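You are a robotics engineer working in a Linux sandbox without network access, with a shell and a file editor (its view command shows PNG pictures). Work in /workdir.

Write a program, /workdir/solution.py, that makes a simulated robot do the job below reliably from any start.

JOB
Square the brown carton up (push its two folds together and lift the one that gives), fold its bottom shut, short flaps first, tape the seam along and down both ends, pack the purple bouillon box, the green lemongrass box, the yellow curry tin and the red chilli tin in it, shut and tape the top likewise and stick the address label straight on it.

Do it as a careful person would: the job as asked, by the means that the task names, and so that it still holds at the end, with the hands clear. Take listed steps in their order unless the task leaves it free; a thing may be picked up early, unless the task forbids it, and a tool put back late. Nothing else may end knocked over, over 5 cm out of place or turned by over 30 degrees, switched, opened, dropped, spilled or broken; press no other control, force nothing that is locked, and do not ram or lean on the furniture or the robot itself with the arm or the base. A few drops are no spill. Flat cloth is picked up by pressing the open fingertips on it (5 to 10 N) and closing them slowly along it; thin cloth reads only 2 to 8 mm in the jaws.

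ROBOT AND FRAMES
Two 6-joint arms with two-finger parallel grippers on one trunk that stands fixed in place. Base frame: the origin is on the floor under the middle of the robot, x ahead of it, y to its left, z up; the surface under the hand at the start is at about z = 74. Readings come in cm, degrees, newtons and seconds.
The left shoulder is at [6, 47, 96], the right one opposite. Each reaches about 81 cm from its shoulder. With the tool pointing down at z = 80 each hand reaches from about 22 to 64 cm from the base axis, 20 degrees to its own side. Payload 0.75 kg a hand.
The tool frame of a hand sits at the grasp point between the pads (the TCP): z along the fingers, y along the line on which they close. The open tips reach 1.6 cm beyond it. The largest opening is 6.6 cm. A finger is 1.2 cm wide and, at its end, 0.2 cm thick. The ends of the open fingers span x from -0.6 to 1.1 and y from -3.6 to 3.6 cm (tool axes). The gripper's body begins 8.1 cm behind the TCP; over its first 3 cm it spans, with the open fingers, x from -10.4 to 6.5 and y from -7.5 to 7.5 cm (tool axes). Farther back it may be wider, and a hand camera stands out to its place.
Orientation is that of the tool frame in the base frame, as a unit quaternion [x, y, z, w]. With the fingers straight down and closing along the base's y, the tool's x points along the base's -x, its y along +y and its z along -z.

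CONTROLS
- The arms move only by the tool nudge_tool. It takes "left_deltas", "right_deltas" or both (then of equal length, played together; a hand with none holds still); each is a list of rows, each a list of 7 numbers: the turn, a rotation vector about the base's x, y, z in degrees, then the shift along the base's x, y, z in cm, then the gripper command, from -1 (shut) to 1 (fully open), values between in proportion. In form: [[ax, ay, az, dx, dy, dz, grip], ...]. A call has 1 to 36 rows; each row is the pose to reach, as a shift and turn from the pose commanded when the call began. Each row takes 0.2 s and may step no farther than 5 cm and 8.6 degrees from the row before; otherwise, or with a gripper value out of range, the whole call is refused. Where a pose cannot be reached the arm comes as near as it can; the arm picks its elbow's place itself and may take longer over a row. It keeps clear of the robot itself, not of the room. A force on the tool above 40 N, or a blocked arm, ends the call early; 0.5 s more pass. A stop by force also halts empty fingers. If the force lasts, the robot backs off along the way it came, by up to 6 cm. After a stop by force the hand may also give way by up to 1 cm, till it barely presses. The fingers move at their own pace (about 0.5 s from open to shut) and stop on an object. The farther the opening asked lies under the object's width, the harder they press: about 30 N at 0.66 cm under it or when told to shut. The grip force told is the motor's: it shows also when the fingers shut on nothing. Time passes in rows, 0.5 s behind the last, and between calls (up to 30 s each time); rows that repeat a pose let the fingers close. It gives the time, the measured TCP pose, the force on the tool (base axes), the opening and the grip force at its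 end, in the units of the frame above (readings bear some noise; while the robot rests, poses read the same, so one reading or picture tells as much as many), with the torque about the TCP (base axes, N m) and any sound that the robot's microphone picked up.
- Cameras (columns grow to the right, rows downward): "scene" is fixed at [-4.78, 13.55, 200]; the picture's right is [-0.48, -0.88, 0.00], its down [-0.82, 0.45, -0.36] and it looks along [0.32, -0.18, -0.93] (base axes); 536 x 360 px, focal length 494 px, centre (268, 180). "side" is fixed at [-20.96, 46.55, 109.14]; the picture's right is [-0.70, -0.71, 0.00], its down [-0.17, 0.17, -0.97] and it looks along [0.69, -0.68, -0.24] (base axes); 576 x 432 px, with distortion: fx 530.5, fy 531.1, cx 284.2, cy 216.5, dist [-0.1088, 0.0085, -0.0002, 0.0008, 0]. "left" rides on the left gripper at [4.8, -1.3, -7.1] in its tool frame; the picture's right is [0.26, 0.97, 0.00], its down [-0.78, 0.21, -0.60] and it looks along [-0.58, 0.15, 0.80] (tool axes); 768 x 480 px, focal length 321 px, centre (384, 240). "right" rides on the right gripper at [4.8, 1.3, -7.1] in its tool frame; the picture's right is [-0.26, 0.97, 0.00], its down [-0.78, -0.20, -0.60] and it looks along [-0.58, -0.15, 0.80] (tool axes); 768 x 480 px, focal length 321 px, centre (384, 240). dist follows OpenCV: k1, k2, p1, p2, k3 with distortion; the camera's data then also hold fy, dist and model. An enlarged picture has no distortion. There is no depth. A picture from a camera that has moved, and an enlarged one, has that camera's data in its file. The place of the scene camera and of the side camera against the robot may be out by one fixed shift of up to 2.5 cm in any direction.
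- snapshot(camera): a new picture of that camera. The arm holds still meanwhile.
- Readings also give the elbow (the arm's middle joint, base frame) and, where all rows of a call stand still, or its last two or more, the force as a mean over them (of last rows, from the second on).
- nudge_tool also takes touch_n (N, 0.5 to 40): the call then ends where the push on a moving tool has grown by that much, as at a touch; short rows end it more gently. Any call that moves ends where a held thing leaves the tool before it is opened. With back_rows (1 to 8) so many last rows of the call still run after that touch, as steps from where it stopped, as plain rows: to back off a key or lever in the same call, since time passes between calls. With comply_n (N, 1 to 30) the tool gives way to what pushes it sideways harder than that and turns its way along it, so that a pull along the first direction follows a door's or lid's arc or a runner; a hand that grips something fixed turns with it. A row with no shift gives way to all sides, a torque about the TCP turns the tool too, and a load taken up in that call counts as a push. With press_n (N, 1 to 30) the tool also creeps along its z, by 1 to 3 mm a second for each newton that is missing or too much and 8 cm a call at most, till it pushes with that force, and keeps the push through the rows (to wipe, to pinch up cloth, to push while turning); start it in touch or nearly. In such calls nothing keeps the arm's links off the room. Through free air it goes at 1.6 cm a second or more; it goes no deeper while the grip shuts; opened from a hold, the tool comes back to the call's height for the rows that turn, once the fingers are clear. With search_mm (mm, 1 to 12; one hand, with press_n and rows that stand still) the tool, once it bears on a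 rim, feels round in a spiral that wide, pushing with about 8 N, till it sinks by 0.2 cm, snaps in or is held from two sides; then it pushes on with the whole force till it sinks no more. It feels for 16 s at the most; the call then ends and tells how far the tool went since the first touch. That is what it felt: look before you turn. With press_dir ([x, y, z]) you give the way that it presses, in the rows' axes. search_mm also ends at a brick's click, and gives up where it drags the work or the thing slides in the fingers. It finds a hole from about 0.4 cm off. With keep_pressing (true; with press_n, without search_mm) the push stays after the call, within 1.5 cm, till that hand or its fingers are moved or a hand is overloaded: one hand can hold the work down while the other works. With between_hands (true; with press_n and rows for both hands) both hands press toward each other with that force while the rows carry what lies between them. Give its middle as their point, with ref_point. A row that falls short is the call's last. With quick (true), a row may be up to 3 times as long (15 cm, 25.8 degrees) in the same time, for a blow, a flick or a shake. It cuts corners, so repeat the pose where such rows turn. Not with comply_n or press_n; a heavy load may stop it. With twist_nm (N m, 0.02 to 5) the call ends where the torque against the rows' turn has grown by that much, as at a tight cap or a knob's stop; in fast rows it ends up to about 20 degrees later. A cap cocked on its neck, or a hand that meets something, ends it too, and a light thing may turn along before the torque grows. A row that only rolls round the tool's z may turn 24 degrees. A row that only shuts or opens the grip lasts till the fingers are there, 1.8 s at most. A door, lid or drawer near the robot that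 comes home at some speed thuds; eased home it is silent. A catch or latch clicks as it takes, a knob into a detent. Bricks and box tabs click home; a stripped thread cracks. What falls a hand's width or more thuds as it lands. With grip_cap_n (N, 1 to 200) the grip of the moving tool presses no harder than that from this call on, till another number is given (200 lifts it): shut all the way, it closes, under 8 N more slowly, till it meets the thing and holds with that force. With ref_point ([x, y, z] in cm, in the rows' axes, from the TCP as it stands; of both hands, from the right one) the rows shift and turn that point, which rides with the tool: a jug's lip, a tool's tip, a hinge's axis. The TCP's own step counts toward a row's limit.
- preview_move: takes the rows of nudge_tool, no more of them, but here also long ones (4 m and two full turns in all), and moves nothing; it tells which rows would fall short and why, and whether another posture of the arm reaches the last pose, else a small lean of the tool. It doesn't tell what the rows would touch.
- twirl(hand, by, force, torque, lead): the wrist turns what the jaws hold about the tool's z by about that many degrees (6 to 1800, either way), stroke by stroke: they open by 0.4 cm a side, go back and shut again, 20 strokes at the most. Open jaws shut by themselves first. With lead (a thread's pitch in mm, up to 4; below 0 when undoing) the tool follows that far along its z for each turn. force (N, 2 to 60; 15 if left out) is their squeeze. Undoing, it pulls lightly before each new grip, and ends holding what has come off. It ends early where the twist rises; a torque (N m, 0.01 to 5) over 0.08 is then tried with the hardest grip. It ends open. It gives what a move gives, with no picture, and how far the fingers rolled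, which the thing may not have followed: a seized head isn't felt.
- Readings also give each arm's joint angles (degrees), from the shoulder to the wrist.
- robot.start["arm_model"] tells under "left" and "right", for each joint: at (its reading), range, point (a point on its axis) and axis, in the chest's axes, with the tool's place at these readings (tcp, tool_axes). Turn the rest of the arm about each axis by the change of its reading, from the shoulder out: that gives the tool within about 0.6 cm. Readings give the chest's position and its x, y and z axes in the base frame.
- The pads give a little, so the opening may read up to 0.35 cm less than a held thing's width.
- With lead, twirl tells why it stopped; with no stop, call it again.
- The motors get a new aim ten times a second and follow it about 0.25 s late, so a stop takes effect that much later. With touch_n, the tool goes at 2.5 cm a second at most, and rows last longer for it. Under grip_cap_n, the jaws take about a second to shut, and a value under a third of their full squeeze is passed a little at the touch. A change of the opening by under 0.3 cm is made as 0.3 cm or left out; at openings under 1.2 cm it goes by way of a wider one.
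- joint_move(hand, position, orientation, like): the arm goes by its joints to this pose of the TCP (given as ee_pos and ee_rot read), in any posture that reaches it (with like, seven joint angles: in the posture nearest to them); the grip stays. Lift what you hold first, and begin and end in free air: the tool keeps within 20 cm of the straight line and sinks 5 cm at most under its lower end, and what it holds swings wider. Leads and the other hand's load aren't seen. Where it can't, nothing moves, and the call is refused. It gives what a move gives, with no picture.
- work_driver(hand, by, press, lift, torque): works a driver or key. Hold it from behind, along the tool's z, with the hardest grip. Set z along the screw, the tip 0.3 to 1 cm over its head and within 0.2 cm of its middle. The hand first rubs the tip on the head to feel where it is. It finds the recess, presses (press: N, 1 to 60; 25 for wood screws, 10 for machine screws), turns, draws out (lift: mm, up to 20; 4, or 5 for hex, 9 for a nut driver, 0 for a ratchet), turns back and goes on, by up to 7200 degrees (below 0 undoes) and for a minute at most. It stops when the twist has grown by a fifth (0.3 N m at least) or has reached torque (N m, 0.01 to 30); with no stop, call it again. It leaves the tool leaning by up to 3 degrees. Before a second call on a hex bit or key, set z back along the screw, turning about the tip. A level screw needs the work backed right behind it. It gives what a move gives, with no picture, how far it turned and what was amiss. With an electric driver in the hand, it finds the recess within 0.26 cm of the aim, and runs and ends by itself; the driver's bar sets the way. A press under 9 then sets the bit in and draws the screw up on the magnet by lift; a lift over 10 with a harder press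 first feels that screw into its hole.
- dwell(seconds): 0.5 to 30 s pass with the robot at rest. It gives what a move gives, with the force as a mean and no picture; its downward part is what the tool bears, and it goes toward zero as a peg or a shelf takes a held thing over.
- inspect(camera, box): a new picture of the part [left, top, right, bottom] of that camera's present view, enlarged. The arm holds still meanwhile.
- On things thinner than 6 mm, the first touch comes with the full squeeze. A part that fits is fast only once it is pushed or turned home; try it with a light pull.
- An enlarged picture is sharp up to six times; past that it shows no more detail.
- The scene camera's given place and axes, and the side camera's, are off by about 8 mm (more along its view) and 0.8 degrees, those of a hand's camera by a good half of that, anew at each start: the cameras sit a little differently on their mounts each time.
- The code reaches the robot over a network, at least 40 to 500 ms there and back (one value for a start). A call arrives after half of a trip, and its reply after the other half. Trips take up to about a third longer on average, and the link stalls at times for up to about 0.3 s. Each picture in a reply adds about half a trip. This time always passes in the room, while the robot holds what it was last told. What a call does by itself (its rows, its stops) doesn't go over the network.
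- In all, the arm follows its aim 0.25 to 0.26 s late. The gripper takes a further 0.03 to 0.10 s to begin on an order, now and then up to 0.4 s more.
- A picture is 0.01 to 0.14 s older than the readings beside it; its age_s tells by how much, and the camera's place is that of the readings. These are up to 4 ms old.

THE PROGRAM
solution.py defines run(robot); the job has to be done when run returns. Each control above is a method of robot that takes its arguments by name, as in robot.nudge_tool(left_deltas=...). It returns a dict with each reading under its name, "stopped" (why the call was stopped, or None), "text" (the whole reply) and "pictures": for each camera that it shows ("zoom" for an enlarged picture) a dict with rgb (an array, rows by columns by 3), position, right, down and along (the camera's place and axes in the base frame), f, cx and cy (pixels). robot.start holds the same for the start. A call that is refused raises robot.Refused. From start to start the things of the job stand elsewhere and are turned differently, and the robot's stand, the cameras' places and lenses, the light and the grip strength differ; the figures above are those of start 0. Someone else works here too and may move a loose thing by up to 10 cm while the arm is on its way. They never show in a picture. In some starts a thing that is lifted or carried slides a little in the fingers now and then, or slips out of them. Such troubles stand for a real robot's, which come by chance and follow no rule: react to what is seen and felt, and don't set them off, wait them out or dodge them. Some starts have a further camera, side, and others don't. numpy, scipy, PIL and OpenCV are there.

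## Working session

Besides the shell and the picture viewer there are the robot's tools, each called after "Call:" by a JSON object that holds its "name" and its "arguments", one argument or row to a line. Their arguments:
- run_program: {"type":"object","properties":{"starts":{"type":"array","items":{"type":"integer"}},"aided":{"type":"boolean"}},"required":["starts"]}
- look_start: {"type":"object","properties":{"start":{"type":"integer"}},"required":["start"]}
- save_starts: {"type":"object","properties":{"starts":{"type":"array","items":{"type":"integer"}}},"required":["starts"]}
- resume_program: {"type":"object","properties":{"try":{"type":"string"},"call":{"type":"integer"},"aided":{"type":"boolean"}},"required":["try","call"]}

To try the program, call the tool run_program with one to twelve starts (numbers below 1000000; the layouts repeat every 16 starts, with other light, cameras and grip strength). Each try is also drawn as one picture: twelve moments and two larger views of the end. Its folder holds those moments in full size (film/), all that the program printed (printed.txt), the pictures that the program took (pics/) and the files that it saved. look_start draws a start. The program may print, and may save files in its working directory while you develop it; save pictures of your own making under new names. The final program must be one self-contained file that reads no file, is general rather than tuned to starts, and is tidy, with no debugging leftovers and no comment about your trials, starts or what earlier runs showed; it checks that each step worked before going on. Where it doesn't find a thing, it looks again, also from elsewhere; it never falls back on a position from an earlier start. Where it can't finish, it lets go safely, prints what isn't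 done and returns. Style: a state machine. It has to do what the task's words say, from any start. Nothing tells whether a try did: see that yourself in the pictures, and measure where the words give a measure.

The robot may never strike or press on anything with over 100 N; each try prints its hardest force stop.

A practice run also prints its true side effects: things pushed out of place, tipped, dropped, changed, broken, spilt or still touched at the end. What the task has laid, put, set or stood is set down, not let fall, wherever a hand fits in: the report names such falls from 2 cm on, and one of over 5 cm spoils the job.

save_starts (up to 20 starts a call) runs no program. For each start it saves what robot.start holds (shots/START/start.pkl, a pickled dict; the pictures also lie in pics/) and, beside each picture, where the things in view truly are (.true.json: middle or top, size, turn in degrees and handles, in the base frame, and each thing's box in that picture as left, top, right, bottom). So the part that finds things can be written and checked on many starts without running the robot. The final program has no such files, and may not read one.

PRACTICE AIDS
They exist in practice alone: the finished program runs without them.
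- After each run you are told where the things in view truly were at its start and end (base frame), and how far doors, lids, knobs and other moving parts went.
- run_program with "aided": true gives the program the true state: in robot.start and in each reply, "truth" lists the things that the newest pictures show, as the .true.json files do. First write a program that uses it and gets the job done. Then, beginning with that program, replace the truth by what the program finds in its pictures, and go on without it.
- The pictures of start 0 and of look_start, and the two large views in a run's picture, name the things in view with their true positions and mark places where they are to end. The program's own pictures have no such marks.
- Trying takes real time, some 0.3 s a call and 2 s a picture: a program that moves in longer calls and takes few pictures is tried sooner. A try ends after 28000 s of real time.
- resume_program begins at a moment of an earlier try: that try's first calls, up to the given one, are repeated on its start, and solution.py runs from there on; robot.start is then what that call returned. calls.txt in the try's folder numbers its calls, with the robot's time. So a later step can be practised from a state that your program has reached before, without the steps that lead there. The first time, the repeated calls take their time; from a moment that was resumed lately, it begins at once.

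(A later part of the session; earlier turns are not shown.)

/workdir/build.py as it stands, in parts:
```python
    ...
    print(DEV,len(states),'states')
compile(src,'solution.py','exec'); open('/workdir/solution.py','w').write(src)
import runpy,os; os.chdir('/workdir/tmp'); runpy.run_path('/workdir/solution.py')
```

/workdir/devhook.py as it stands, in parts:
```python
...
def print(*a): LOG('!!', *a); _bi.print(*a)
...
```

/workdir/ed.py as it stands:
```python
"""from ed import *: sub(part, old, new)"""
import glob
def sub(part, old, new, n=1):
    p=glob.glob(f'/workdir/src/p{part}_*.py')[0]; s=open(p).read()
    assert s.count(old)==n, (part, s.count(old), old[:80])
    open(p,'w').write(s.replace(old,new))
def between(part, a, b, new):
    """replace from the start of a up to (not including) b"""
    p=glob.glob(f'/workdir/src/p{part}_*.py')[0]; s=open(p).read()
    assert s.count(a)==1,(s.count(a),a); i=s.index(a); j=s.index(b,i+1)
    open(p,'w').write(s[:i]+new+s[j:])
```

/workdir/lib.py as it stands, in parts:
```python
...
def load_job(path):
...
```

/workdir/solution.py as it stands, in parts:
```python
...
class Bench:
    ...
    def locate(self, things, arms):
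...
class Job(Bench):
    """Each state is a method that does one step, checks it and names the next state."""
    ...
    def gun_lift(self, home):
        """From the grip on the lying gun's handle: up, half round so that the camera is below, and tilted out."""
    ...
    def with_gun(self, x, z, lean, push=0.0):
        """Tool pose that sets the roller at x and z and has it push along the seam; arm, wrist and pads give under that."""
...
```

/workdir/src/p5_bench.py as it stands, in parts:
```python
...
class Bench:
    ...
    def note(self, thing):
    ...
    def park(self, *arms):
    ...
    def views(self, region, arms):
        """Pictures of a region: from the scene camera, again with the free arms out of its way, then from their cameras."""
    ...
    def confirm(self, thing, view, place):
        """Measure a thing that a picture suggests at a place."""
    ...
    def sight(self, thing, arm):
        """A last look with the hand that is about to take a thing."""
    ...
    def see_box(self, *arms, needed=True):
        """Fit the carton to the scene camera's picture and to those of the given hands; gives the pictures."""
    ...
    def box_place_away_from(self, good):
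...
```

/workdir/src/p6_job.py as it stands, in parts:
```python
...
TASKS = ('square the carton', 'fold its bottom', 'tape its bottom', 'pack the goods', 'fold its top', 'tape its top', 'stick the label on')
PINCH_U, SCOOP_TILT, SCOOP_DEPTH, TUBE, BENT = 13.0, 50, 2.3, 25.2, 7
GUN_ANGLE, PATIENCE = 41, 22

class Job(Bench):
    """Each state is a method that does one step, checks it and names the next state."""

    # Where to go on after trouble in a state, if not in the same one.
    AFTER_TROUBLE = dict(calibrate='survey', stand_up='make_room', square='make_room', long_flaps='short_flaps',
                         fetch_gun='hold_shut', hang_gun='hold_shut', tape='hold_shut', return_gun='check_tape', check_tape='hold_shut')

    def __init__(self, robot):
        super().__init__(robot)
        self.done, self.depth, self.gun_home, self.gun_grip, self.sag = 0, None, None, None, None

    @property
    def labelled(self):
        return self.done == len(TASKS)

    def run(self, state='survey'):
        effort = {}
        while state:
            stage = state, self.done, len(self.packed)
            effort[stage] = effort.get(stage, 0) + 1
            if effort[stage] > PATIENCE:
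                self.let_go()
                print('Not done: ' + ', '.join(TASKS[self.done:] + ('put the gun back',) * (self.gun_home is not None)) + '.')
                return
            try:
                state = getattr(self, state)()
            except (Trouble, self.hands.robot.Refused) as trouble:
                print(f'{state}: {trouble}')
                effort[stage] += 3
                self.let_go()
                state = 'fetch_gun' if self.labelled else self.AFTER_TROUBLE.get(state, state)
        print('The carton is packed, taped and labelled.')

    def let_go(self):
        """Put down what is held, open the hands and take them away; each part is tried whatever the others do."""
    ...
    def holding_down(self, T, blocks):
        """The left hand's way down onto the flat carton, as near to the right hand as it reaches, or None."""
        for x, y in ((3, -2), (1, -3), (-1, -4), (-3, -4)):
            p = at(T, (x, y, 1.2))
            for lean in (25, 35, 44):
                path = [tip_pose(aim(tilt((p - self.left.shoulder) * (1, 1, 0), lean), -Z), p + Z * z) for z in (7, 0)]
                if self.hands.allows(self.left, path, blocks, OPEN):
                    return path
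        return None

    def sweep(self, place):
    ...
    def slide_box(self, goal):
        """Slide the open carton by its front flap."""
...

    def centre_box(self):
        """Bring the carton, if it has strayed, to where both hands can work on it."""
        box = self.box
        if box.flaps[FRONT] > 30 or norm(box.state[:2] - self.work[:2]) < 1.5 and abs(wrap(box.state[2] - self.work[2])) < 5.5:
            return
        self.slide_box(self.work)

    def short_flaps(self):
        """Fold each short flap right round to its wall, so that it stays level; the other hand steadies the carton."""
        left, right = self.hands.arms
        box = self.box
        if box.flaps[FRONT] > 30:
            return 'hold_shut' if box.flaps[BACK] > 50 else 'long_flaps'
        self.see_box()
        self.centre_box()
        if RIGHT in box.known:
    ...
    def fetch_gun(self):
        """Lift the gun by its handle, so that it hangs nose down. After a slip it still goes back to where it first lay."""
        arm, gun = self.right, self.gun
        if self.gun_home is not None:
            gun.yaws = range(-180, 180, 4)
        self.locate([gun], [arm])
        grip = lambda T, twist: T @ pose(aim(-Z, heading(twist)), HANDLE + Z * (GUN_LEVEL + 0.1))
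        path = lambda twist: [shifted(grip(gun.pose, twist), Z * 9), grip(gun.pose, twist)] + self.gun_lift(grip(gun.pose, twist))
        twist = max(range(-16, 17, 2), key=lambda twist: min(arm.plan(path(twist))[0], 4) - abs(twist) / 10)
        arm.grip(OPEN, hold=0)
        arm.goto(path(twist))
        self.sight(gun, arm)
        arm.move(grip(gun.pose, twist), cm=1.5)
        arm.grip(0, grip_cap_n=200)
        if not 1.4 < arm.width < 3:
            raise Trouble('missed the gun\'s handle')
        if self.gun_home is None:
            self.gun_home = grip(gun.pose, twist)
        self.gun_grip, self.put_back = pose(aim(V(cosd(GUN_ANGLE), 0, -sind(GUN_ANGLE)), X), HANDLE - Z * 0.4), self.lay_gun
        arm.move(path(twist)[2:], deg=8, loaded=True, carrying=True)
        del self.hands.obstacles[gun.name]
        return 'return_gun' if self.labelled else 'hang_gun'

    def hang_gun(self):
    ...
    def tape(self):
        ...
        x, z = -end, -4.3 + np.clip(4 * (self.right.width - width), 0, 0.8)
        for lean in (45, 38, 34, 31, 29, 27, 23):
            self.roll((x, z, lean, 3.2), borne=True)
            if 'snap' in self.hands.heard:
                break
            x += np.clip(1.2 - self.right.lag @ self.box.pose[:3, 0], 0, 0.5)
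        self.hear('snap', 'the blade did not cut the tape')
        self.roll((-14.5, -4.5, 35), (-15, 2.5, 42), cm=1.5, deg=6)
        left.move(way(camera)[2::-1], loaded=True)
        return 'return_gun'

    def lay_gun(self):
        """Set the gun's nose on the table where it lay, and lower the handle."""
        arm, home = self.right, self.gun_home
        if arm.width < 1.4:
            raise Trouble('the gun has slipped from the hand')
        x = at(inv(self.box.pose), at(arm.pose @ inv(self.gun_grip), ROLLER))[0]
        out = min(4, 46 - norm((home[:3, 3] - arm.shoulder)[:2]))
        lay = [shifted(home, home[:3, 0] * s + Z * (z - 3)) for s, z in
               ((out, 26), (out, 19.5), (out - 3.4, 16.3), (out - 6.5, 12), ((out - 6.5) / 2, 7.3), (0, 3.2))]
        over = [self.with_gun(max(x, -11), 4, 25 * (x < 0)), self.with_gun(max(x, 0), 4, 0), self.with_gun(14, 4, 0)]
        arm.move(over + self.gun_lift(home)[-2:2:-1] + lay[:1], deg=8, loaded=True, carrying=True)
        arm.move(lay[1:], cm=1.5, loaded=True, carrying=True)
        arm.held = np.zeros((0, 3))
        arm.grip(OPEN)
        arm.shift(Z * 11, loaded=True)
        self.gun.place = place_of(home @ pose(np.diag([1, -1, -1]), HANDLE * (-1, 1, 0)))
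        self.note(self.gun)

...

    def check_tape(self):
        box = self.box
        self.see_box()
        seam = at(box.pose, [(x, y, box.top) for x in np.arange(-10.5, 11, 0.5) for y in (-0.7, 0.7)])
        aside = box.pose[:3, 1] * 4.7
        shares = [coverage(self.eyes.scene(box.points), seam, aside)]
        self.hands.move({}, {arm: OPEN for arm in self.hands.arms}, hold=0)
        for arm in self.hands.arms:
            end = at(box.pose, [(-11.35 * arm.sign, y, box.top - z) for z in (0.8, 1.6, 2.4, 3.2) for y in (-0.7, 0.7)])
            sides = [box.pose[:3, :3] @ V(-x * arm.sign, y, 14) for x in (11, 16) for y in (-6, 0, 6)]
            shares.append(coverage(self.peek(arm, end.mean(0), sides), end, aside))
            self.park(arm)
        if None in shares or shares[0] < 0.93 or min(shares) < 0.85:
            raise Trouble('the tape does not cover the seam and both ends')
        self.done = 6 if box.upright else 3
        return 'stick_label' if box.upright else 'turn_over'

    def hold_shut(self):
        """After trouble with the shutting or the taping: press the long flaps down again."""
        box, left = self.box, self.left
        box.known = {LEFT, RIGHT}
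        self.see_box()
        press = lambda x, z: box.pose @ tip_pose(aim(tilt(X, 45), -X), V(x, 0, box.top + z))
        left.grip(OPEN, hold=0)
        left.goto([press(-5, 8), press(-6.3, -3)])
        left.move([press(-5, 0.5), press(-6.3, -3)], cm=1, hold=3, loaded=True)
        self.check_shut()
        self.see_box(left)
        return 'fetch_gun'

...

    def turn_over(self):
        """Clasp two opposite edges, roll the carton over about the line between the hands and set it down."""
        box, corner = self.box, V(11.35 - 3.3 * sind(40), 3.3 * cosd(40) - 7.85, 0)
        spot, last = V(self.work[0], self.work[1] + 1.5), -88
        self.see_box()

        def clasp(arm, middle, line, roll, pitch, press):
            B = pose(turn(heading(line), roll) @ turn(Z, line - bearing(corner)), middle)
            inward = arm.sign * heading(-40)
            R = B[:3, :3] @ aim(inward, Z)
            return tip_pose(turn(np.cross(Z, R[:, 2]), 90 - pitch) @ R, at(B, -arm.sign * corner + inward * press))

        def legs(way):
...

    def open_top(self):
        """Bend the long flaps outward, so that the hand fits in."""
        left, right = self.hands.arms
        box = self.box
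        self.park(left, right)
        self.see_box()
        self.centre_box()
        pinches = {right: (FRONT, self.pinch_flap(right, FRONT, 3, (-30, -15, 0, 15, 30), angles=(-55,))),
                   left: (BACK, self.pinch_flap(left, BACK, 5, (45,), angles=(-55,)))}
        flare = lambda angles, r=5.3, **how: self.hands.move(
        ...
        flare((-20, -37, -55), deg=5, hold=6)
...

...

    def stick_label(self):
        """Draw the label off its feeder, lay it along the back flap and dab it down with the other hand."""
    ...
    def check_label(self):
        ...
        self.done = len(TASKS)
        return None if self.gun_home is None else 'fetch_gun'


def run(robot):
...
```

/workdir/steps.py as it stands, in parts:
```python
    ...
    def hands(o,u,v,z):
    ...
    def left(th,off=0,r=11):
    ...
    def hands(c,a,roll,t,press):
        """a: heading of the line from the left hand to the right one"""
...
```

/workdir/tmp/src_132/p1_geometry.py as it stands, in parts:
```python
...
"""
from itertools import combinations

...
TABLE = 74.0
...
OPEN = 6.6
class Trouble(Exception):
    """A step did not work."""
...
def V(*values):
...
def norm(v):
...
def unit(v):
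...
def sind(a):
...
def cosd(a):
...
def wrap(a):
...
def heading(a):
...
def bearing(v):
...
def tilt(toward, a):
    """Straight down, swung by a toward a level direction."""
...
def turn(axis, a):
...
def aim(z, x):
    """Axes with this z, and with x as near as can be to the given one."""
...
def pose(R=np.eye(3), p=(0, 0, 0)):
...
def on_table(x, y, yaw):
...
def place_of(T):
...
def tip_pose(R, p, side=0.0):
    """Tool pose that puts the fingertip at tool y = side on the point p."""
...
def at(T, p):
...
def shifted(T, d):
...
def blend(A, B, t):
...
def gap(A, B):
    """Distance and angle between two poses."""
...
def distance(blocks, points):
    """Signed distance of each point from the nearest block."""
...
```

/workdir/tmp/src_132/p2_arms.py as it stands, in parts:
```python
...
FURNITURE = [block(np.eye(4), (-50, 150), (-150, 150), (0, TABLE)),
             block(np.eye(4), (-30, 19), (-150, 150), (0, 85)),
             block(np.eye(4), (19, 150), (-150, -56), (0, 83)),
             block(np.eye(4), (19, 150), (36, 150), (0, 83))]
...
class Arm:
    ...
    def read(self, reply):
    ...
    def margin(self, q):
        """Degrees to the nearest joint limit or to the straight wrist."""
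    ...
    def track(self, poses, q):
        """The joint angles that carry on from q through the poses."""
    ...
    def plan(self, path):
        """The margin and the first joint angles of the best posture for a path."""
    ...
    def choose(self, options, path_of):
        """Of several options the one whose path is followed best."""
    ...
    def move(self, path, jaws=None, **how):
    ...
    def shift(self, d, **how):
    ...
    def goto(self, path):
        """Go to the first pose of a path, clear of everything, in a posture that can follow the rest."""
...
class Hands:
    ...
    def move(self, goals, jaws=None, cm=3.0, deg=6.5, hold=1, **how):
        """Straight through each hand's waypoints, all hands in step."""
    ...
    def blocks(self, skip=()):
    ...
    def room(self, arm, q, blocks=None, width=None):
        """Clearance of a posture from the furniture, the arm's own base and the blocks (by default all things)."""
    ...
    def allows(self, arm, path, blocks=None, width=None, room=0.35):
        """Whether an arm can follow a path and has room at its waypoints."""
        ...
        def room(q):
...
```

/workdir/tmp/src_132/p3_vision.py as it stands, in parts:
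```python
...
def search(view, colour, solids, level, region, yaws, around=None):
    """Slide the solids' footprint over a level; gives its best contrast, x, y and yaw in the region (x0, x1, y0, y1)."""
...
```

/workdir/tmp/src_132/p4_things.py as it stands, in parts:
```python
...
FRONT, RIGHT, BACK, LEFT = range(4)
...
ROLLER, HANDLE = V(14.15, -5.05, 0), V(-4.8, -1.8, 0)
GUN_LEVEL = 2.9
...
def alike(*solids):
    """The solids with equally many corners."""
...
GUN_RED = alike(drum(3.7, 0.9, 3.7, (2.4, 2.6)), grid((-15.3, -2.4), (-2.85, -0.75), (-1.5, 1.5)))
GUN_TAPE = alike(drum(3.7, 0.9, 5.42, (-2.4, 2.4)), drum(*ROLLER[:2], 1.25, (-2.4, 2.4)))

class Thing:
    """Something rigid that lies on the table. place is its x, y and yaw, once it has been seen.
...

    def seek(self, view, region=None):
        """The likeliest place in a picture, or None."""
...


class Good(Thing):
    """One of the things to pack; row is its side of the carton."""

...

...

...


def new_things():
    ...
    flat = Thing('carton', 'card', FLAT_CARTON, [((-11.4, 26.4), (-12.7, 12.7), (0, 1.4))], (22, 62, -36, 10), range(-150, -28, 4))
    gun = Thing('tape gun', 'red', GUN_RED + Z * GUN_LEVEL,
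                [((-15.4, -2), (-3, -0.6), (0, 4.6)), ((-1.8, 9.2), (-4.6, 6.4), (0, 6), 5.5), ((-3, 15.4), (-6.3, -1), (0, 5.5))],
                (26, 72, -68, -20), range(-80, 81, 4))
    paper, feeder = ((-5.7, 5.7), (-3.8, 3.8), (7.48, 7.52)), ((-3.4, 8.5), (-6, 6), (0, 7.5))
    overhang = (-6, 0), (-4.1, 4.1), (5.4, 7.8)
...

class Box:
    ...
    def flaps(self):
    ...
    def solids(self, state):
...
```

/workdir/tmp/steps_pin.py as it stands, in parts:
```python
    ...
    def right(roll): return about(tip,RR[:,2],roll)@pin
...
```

View /workdir/tmp/m.png

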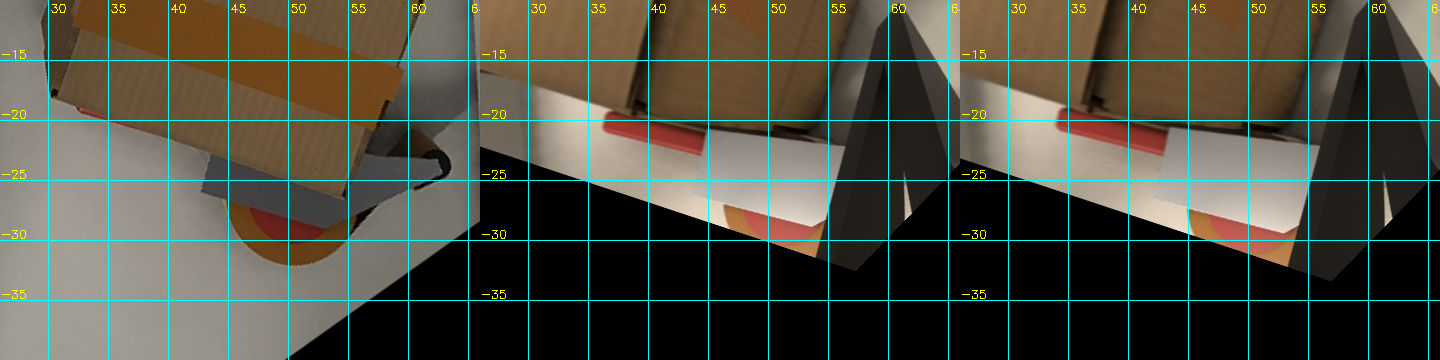

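```bash
cd /workdir; python3 - <<'EOF'
from ed import *
# ---- things
sub(4,'''GUN_TAPE = alike(''','''UPTURNED_GUN_RED = np.maximum(GUN_RED, [[(-99, 2.2, -9)], [(-99, -9, -9)]]).clip(None, [[(99, 9, 9)], [(-3.8, 9, 9)]]) * (1, -1, 1)
GUN_TAPE = alike(''')
between(4,'    def seek(self, view, region=None):','class Good(Thing):','''    def match(self, view, region=None):
        """The best contrast in a picture, and its x, y and yaw."""
        top = TABLE + self.level + self.solids[0][:, 2].max() - 0.3
        return search(view, self.colour, self.solids, top, region or self.region, self.yaws, self.around)

    def seek(self, view, region=None):
        """The likeliest place in a picture, or None."""
        score, *place = self.match(view, region)
        return V(*place) if score > 0.3 else None


class Gun(Thing):
    """The tape gun, lying with its hub up (face 1), as it is used, or with its plate up (face -1)."""

    def __init__(self, face, region, yaws):
        self.face = face
        parts = ((-15.4, -2), (-3, -0.6), 4.6, 0), ((-1.8, 9.2), (-4.6, 6.4), 6, 5.5), ((-3, 15.4), (-6.3, -1), 5.5, 0)
        extents = [(x, sorted(face * V(*y)), (0, height), rounding) for x, y, height, rounding in parts]
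        super().__init__('tape gun', 'red', (GUN_RED if face > 0 else UPTURNED_GUN_RED) + Z * GUN_LEVEL, extents, region, yaws)


''')
between(4,"    gun = Thing('tape gun'","    paper, feeder","    gun = Gun(1, (26, 72, -68, -20), range(-80, 81, 4))\n")
# ---- job
sub(6,"GUN_ANGLE, PATIENCE = 41, 22","GUN_ANGLE, RESCUES, PATIENCE = 41, 4, 22\nCLASP = V(11.35 - 3.3 * sind(40), 3.3 * cosd(40) - 7.85, 0)")
sub(6,"fetch_gun='hold_shut', hang_gun='hold_shut', tape='hold_shut', return_gun='check_tape', check_tape='hold_shut')",
      "fetch_gun='find_gun', hang_gun='find_gun', tape='find_gun', return_gun='find_gun', check_tape='hold_shut')")
between(6,"        self.done, self.depth, self.gun_home","    def run(self, state","""        self.done, self.depth, self.gun_home, self.gun_grip, self.sag = 0, None, None, None, None
        self.taped, self.rescues = False, 0

""")
sub(6,"""                self.let_go()
                print('Not done: ' + ', '.join(TASKS[self.done:] + ('put the gun back',) * (self.gun_home is not None)) + '.')
                return
""","""                self.let_go()
                break
""")
sub(6,"""                state = 'fetch_gun' if self.labelled else self.AFTER_TROUBLE.get(state, state)
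        print('The carton is packed, taped and labelled.')
""","""                state = self.AFTER_TROUBLE.get(state, state)
        left_over = TASKS[self.done:] + ('put the gun back',) * (self.gun_home is not None)
        print(f'Not done: {", ".join(left_over)}.' if left_over else 'The carton is packed, taped and labelled.')
""")
between(6,'    def centre_box(self):','    def short_flaps(self):','''    def carry_box(self, goal):
        """Slide the shut carton between both hands, which clasp two opposite edges."""
        box, arms, there = self.box, self.hands.arms, on_table(*goal)

        def path(arm, lean, camera):
            inward = arm.sign * heading(-40)
            stations = [(0, 2, -5), (0, -3, -4)] + [(t, -3.5, 1.3) for t in (0, 0.3, 0.7, 1)] + [(1, -3, -4), (1, 4, -5)]
            return [blend(box.pose, there, t) @ tip_pose(aim(tilt(inward, lean), camera * Z), inward * press - arm.sign * CLASP + Z * (box.top + z))
                    for t, z, press in stations]
        self.hands.move({}, {arm: OPEN for arm in arms}, hold=0)
        how = {}
        for arm in arms:
            how[arm] = arm.choose([(lean, camera) for lean in (50, 35) for camera in (1, -1)], lambda how: path(arm, *how))
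            arm.goto(path(arm, *how[arm]))
        self.see_box(*arms)
        self.hands.move({arm: path(arm, *how[arm])[1:] for arm in arms}, cm=1.2, deg=4, loaded=True)
        box.state[:3] = goal
        self.note(box)
        self.park(*arms)
        self.see_box()

    def centre_box(self):
        """Bring the carton, if it has strayed, to where both hands can work on it."""
        shut = self.box.flaps[FRONT] > 30
        if (gap(self.box.pose, on_table(*self.work)) > ((4.5, 12) if shut else (1.5, 5.5))).any():
            (self.carry_box if shut else self.slide_box)(self.work)

''')
sub(6,'''        """Lift the gun by its handle, so that it hangs nose down. After a slip it still goes back to where it first lay."""
        arm, gun = self.right, self.gun
        if self.gun_home is not None:
            gun.yaws = range(-180, 180, 4)
''','''        """Lift the gun by its handle, so that it hangs nose down."""
        arm, gun, self.taped = self.right, self.gun, False
''')
sub(6,"        return 'return_gun' if self.labelled else 'hang_gun'\n","        return 'hang_gun'\n")
sub(6,"""        left.move(way(camera)[2::-1], loaded=True)
        return 'return_gun'""","""        self.taped = True
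        left.move(way(camera)[2::-1], loaded=True)
        return 'return_gun'""")
between(6,"        self.gun.place = place_of(home @","    def check_tape(self):",'''        self.gun.place = place_of(self.gun_bed)
        self.note(self.gun)

    def return_gun(self):
        self.park(self.left)
        self.put_back = None
        self.lay_gun()
        return 'find_gun'

    def find_gun(self):
        """Check that the gun is back in its place; if it has fallen, see where it lies and on which face, and rescue it."""
        self.park(self.left, self.right)
        guns = [Gun(face, (20, 72, -68, -2), range(-180, 180, 4)) for face in (1, -1)]
        for view in self.views(guns[0].region, [self.right]) if self.gun_home is not None else ():
            gun = max(guns, key=lambda gun: gun.match(view))
            if not self.confirm(gun, view, gun.seek(view)):
                continue
            if gun.face > 0 and (gap(gun.pose, self.gun_bed) < (3.5, 15)).all():
                self.gun.place, self.gun_home = gun.place, None
            elif self.rescues < RESCUES:
                self.rescues += 1
                self.rescue_gun(gun)
                return 'find_gun'
            break
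        return 'check_tape' if self.taped else 'hold_shut'

    def rescue_gun(self, gun):
        """Lift the gun by the end of its handle, so that it hangs; turn it so that its hub will lie uppermost, and lay it in its place."""
        arm, bed = self.right, self.gun_bed
        high = arm.shoulder + unit((bed[:3, 3] - arm.shoulder) * (1, 1, 0)) * 38 + Z * 21

        def path(lean, camera, round_about):
            grip = gun.pose @ pose(aim(tilt(X, lean), camera * X), V(-13.3, gun.face * HANDLE[1], GUN_LEVEL))
            lay = [bed @ pose(aim(tilt(X, b), camera * gun.face * X), V(15.4, HANDLE[1], z) + turn(Y, a) @ V(-28.7, 0, GUN_LEVEL))
                   for a, z, b in ((72, 5, 35), (72, 0, 35), (55, 0, 25), (38, 0, 10), (20, 0, 0), (0, 0.2, -10))]
            R, p, yaw = grip[:3, :3], grip[:3, 3], wrap(bearing(lay[0][:3, 1]) - bearing(grip[:3, 1]))
            yaw -= 360 * np.sign(yaw) * round_about
            lift = [pose(R, p + (high - p) * (1 - cosd(a), 1 - cosd(a), sind(a))) for a in (20, 40, 60)]
            swing = [pose(turn(Z, yaw * t) @ aim(-Z, R[:, 0]), high) for t in np.linspace(0, 1, 7)]
            return [shifted(grip, Z * 7), grip] + lift + swing + lay
        self.see_box()
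        options = [(lean, camera, round_about) for lean in (0, 20, -20, 40, 55) for round_about in (0, 1) for camera in (1, -1)]
        how = next((how for how in options if self.hands.allows(arm, path(*how), self.hands.blocks([gun.name]), 5)), None)
        if how is None:
            raise Trouble('no way to get at the fallen gun')
        arm.grip(5, hold=0)
        arm.goto(path(*how))
        self.sight(gun, arm)
        way = path(*how)
        arm.move(way[1], cm=1.5)
        arm.grip(0, grip_cap_n=200)
        if not 1.4 < arm.width < 3:
            raise Trouble('missed the gun\\'s handle')
        self.put_back = lambda: arm.move(way[-6:], cm=1.5, loaded=True, carrying=True)
        arm.move(way[2:-5], cm=2, loaded=True, carrying=True)
        self.put_back()
        self.put_back = None
        arm.grip(5)
        arm.shift(Z * 11, loaded=True)
        self.gun.place = place_of(bed)
        self.note(self.gun)

''')
sub(6,'''    def lay_gun(self):
''','''    @property
    def gun_bed(self):
        """The pose in which the gun lay when it was taken."""
        return on_table(*place_of(self.gun_home @ pose(np.diag([1, -1, -1]), HANDLE * (-1, 1, 0))))

    def lay_gun(self):
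''')
sub(6,"""        box = self.box
        self.see_box()
        seam = at(""","""        box = self.box
        self.see_box()
        self.centre_box()
        seam = at(""")
sub(6,"""        box.known = {LEFT, RIGHT}
        self.see_box()
""","""        box.known = {LEFT, RIGHT}
        self.see_box()
        self.centre_box()
""")
sub(6,"        box, corner = self.box, V(11.35 - 3.3 * sind(40), 3.3 * cosd(40) - 7.85, 0)\n        spot, last = V(self.work[0], self.work[1] + 1.5), -88\n",
      "        box, spot, last = self.box, V(self.work[0], self.work[1] + 1.5), -88\n")
s=open('src/p6_job.py').read()
a=s.index('    def turn_over(self):'); b=s.index('    def open_top(self):')
s=s[:a]+s[a:b].replace('(corner)','(CLASP)').replace('* corner','* CLASP')+s[b:]
s=s.replace("        return None if self.gun_home is None else 'fetch_gun'\n","        return None\n")
open('src/p6_job.py','w').write(s)
between(6,"        if cm:\n            poke","    def stick_label(self):","""        if cm:
            self.carry_box(place_of(box.pose @ pose(p=(cm + 0.5) * X)))

""") if 0 else None
EOF
grep -n "labelled\|corner" src/p6_job.py; python3 build.py
cat > tmp/rg.py <<'EOF'
from lib import *
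rng=np.random.default_rng(0)
class Done(Exception): pass
for f in sorted(glob.glob('runs/129_*/job_*return_gun.pkl'))[::3]:
    j=load_job(f); j.see_box=lambda *a,**k: None; j.right.held=np.zeros((0,3))
    def grip(*a,**k): raise Done
    j.right.grip=grip; out=''
    land=j.right.shoulder+unit((j.gun_bed[:3,3]-j.right.shoulder)*(1,1,0))*42
    while len(out)<24:
        g=Gun(rng.choice((1,-1)),None,[0,1]); yaw=rng.uniform(-180,180); g.place=np.r_[(land-heading(yaw)*rng.uniform(0,14)+rng.normal(0,4,3))[:2],yaw]
        P=g.points
        if P[:,0].min()<22 or P[:,1].min()<-62 or distance(j.box.blocks(),P).min()<0.5: continue
        try: j.rescue_gun(g)
        except Done: out+='+'
        except Trouble: out+='-'; print('   ',g.face,g.place.round(),'tail',at(g.pose,V(-13.3,0,0))[:2].round())
    print(f[14:16],place_of(j.gun_bed).round(),out,flush=True)
EOF
PYTHONPATH=.:$PYTHONPATH timeout 500 python3 tmp/rg.py | tail -50
```

```text
39:        print(f'Not done: {", ".join(left_over)}.' if left_over else 'The carton is packed, taped and labelled.')
{} 20 states
    1 [ 53. -41. -95.] tail [ 54. -28.]
    -1 [ 52. -55.  -6.] tail [ 39. -53.]
82 [ 46. -50. -13.] ++++-+--++++-+-+---+-+-+
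    -1 [ 47. -38. -37.] tail [ 37. -30.]
    -1 [ 59. -41. 176.] tail [ 72. -42.]
    1 [ 60. -51. 134.] tail [ 69. -60.]
    1 [ 52. -43. 102.] tail [ 55. -56.]
    1 [ 51. -44.  38.] tail [ 40. -52.]
    1 [ 51. -45.  73.] tail [ 47. -58.]
    -1 [ 60. -49. 136.] tail [ 70. -58.]
    -1 [ 41. -38. -63.] tail [ 35. -26.]
    1 [  52.  -39. -165.] tail [ 65. -36.]
    -1 [  46.  -41. -102.] tail [ 48. -28.]
    1 [  57.  -35. -175.] tail [ 70. -34.]
    1 [ 42. -49.  33.] tail [ 31. -56.]
    -1 [ 55. -48. 154.] tail [ 67. -53.]
    1 [ 41. -48.  55.] tail [ 33. -59.]
    -1 [ 62. -47. 130.] tail [ 71. -57.]
83 [ 38. -42.  -4.] +++------++---+--+---+-+
    1 [ 52. -45.  19.] tail [ 39. -49.]
    -1 [ 41. -46.   5.] tail [ 27. -47.]
    1 [  54.  -40. -175.] tail [ 67. -39.]
    1 [ 49. -53.  18.] tail [ 36. -57.]
    1 [ 49. -45. 108.] tail [ 53. -58.]
    1 [ 50. -45. 135.] tail [ 59. -54.]
    1 [  54.  -45. -167.] tail [ 67. -42.]
    -1 [ 52. -24. -89.] tail [ 52. -11.]
    1 [ 56. -52. 142.] tail [ 67. -60.]
    1 [ 57. -48. 131.] tail [ 66. -58.]
    -1 [  61.  -28. -123.] tail [ 69. -17.]
    1 [ 35. -30. -60.] tail [ 28. -19.]
    -1 [ 50. -44.  72.] tail [ 46. -57.]
    -1 [ 40. -44.  12.] tail [ 27. -46.]
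    1 [ 51. -44. 179.] tail [ 65. -44.]
    1 [  64.  -36. -175.] tail [ 77. -35.]
    1 [ 49. -46. 110.] tail [ 53. -59.]
    1 [ 39. -43. 113.] tail [ 44. -55.]
85 [ 43. -45.  11.] +++----+---------+-----+
    -1 [  43.  -31. -145.] tail [ 54. -24.]
    1 [ 49. -45.  95.] tail [ 50. -58.]
    1 [  54.  -43. -172.] tail [ 67. -41.]
    -1 [ 41. -46.  62.] tail [ 35. -58.]
    -1 [ 39. -38.  26.] tail [ 27. -43.]
    -1 [  46.  -40. -104.] tail [ 49. -27.]
    1 [  56.  -28. -105.] tail [ 60. -16.]
    -1 [ 59. -39. 175.] tail [ 73. -40.]
    -1 [ 42. -45.  11.] tail [ 29. -48.]
    -1 [ 57. -44. 147.] tail [ 68. -51.]
    -1 [ 54. -49. 174.] tail [ 67. -50.]
86 [ 45. -41.   1.] -+--+--+-+++-+++-++-+--+
```

```bash
cd /workdir; cat > tmp/rg2.py <<'EOF'
from lib import *
j=load_job(sorted(glob.glob('runs/129_start85/job_*return_gun.pkl'))[0]); j.see_box=lambda *a,**k: None; j.right.held=np.zeros((0,3)); arm=j.right
def allows(a,path,blocks=None,width=None,room=.35):
    m,q=a.plan(path); Q=a.track(path,q); M=[a.margin(x) for x in Q]; R=[j.hands.room(a,x,blocks,width) for x in Q]
    if allows.n<4: print(f'  m{m:.0f} at {np.argmin(M)} q{Q[np.argmin(M)].round()} room {min(R):.1f} at {np.argmin(R)} reach {max(norm(T[:3,3]-20*T[:3,2]-a.shoulder) for T in path):.0f}')
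    allows.n+=1
j.hands.allows=allows
for face,p in ((1,(52,-45,19)),(-1,(40,-44,12)),(1,(51,-44,179))):
    g=Gun(face,None,[0,1]); g.place=V(*p); allows.n=0; print(face,p)
    try: j.rescue_gun(g)
    except Trouble: pass
EOF
PYTHONPATH=.:$PYTHONPATH python3 tmp/rg2.py
```

```text
1 (52, -45, 19)
  m1 at 11 q[  3.   9.  57.   0. 114. 171.] room -0.7 at 1 reach 56
  m13 at 5 q[  3.   9.  57.   0. 114. -16.] room -0.7 at 1 reach 56
  m-20 at 14 q[  -3.   -8.  116.    8.   48. -198.] room -0.7 at 1 reach 56
  m-20 at 14 q[  -3.   -8.  116. -172.  -48. -198.] room -0.7 at 1 reach 56
-1 (40, -44, 12)
  m-1 at 0 q[  6.  -9. 148.   0.  41. 174.] room -1.9 at 0 reach 56
  m-11 at 5 q[   3.    9.   57. -180. -114.  171.] room 0.7 at 1 reach 56
  m-11 at 5 q[   3.    9.   57. -180. -114.   -9.] room -1.9 at 0 reach 56
  m1 at 11 q[  3.   9.  57.   0. 114. 171.] room 0.7 at 1 reach 56
1 (51, -44, 179)
  m1 at 11 q[  3.   9.  57.   0. 114. 171.] room 1.0 at 17 reach 60
  m1 at 5 q[   3.    9.   57.    0.  114. -176.] room 1.0 at 17 reach 60
  m-20 at 14 q[  -3.   -8.  116.    8.   48. -198.] room 1.0 at 17 reach 60
  m-20 at 14 q[  -3.   -8.  116. -172.  -48. -198.] room 1.0 at 17 reach 60
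```

```bash
cd /workdir; python3 - <<'EOF'
from ed import *
sub(1,"from itertools import combinations","from itertools import combinations, product")
between(6,"        def path(lean, camera, round_about):","            R, p, yaw = grip","""        def path(twist, skew, lean, round_about, camera):
            grip = gun.pose @ pose(aim(tilt(X, lean), camera * heading(twist)), V(-13.3, gun.face * HANDLE[1], GUN_LEVEL))
            lay = [bed @ pose(turn(Z, skew)) @ pose(aim(tilt(X, b), camera * gun.face * X), V(15.4, HANDLE[1], z) + turn(Y, a) @ V(-28.7, 0, GUN_LEVEL))
                   for a, z, b in ((72, 5, 35), (72, 0, 35), (55, 0, 25), (38, 0, 10), (20, 0, 0), (0, 0.2, -10))]
""")
between(6,"        self.see_box()\n        options = [(lean, camera, round_about)","        if how is None:","""
        def free(way):
            \"\"\"Where the gun lies, the hand may come a little nearer to the side of the table than elsewhere.\"\"\"
            blocks, hand = self.hands.blocks([gun.name]), np.vstack([at(T, arm.shapes[5]) for T in way])
            return distance(blocks + FURNITURE[:2] + arm.base, hand).min() > 0.35 and self.hands.allows(arm, way, blocks, 5, -2.5)
        self.see_box()
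        how = next((how for how in product((0, 14, -14), (0, 9, -9), (0, 20, -20, 40, -40, 55), (0, 1), (1, -1)) if free(path(*how))), None)
""")
EOF
python3 build.py; time PYTHONPATH=.:$PYTHONPATH timeout 560 python3 tmp/rg.py > tmp/rg.txt; grep -v '^   ' tmp/rg.txt; grep '^   ' tmp/rg.txt | sed 's/.*tail//' | tr -d '\n.' | tr -s ' '
```

```text
{} 20 states
72 [ 50. -34.   7.] ++-+++++++++++++++++++++
73 [ 48. -48. -14.] +--+-++-++++++-+++-++-++
75 [ 47. -42.  -6.] +++-++++++-++++++++++++-
80 [ 50. -54. -17.] ++++++-+-+++--++++++++++
82 [ 46. -50. -13.] ++++-+--++++-+++++-+++++
83 [ 38. -42.  -4.] +++-+-++-++--+++++-+-+-+
85 [ 43. -45.  11.] ++++++-+-++----+++++--++
86 [ 45. -41.   1.] -+-++-++-+++-+++++++++++
 [ 33 -55] [ 79 -52] [ 77 -41] [ 71 -60] [ 34 -29] [ 37 -57] [ 28 -53] [ 55 -19] [ 25 -53] [ 55 -60] [ 54 -58] [ 59 -54] [ 27 -59] [ 70 -54] [ 71 -58] [ 25 -59] [ 40 -58] [ 30 -55] [ 82 -45] [ 29 -53] [ 37 -30] [ 69 -60] [ 47 -58] [ 70 -58] [ 35 -26] [ 31 -56] [ 33 -59] [ 71 -57] [ 36 -57] [ 53 -58] [ 52 -11] [ 67 -60] [ 66 -58] [ 69 -17] [ 77 -35] [ 53 -59] [ 54 -24] [ 50 -58] [ 35 -58] [ 49 -27] [ 60 -16]
real	1m31.679s
user	1m27.505s
sys	0m0.091s
```

```bash
cd /workdir; cat > tmp/fixture.py <<'EOF'

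# ---- test fixture (development only): let the gun go on its first return, and slide the carton once while packing
_lay, _pack = Job.lay_gun, Job.pack
def lay_gun(self):
    if not hasattr(self, 'dropped'):
        self.dropped, arm, home = True, self.right, self.gun_home
        k = int(self.label.place[1] * 10) % 5
        over = [self.with_gun(-11, 4, 25), self.with_gun(0, 4, 0), self.with_gun(14, 4, 0)]
        way = self.gun_lift(home)[-2:2:-1][:k + 1]
        arm.move(over + way + [shifted(way[-1], V(0, 4, -12))], deg=8, loaded=True, carrying=True)
        arm.grip(OPEN, hold=8)
        raise Trouble(f'TEST DROP {k}')
    _lay(self)
def pack(self):
    if not hasattr(self, 'slid') and len(self.packed) == int(self.label.place[0] * 10) % 3:
        self.slid = True
        self.park(self.left, self.right); self.see_box(); self.locate(self.loose, self.hands.arms)
        goal = self.box_place_away_from(min(self.loose, key=lambda g: distance(self.box.blocks(), at(g.pose, g.hull)).min()))
        print('TEST SLIDE', goal - self.work)
        self.slide_box(goal)
    return _pack(self)
Job.lay_gun, Job.pack = lay_gun, pack
EOF
python3 build.py; python3 - <<'EOF'
s=open('/workdir/solution.py').read(); i=s.index('\n\nDEV = ')
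open('/workdir/solution.py','w').write(s[:i]+open('/workdir/tmp/fixture.py').read()+s[i:])
EOF
python3 -c "compile(open('/workdir/solution.py').read(),'s','exec')"
```

```text
{} 20 states
```

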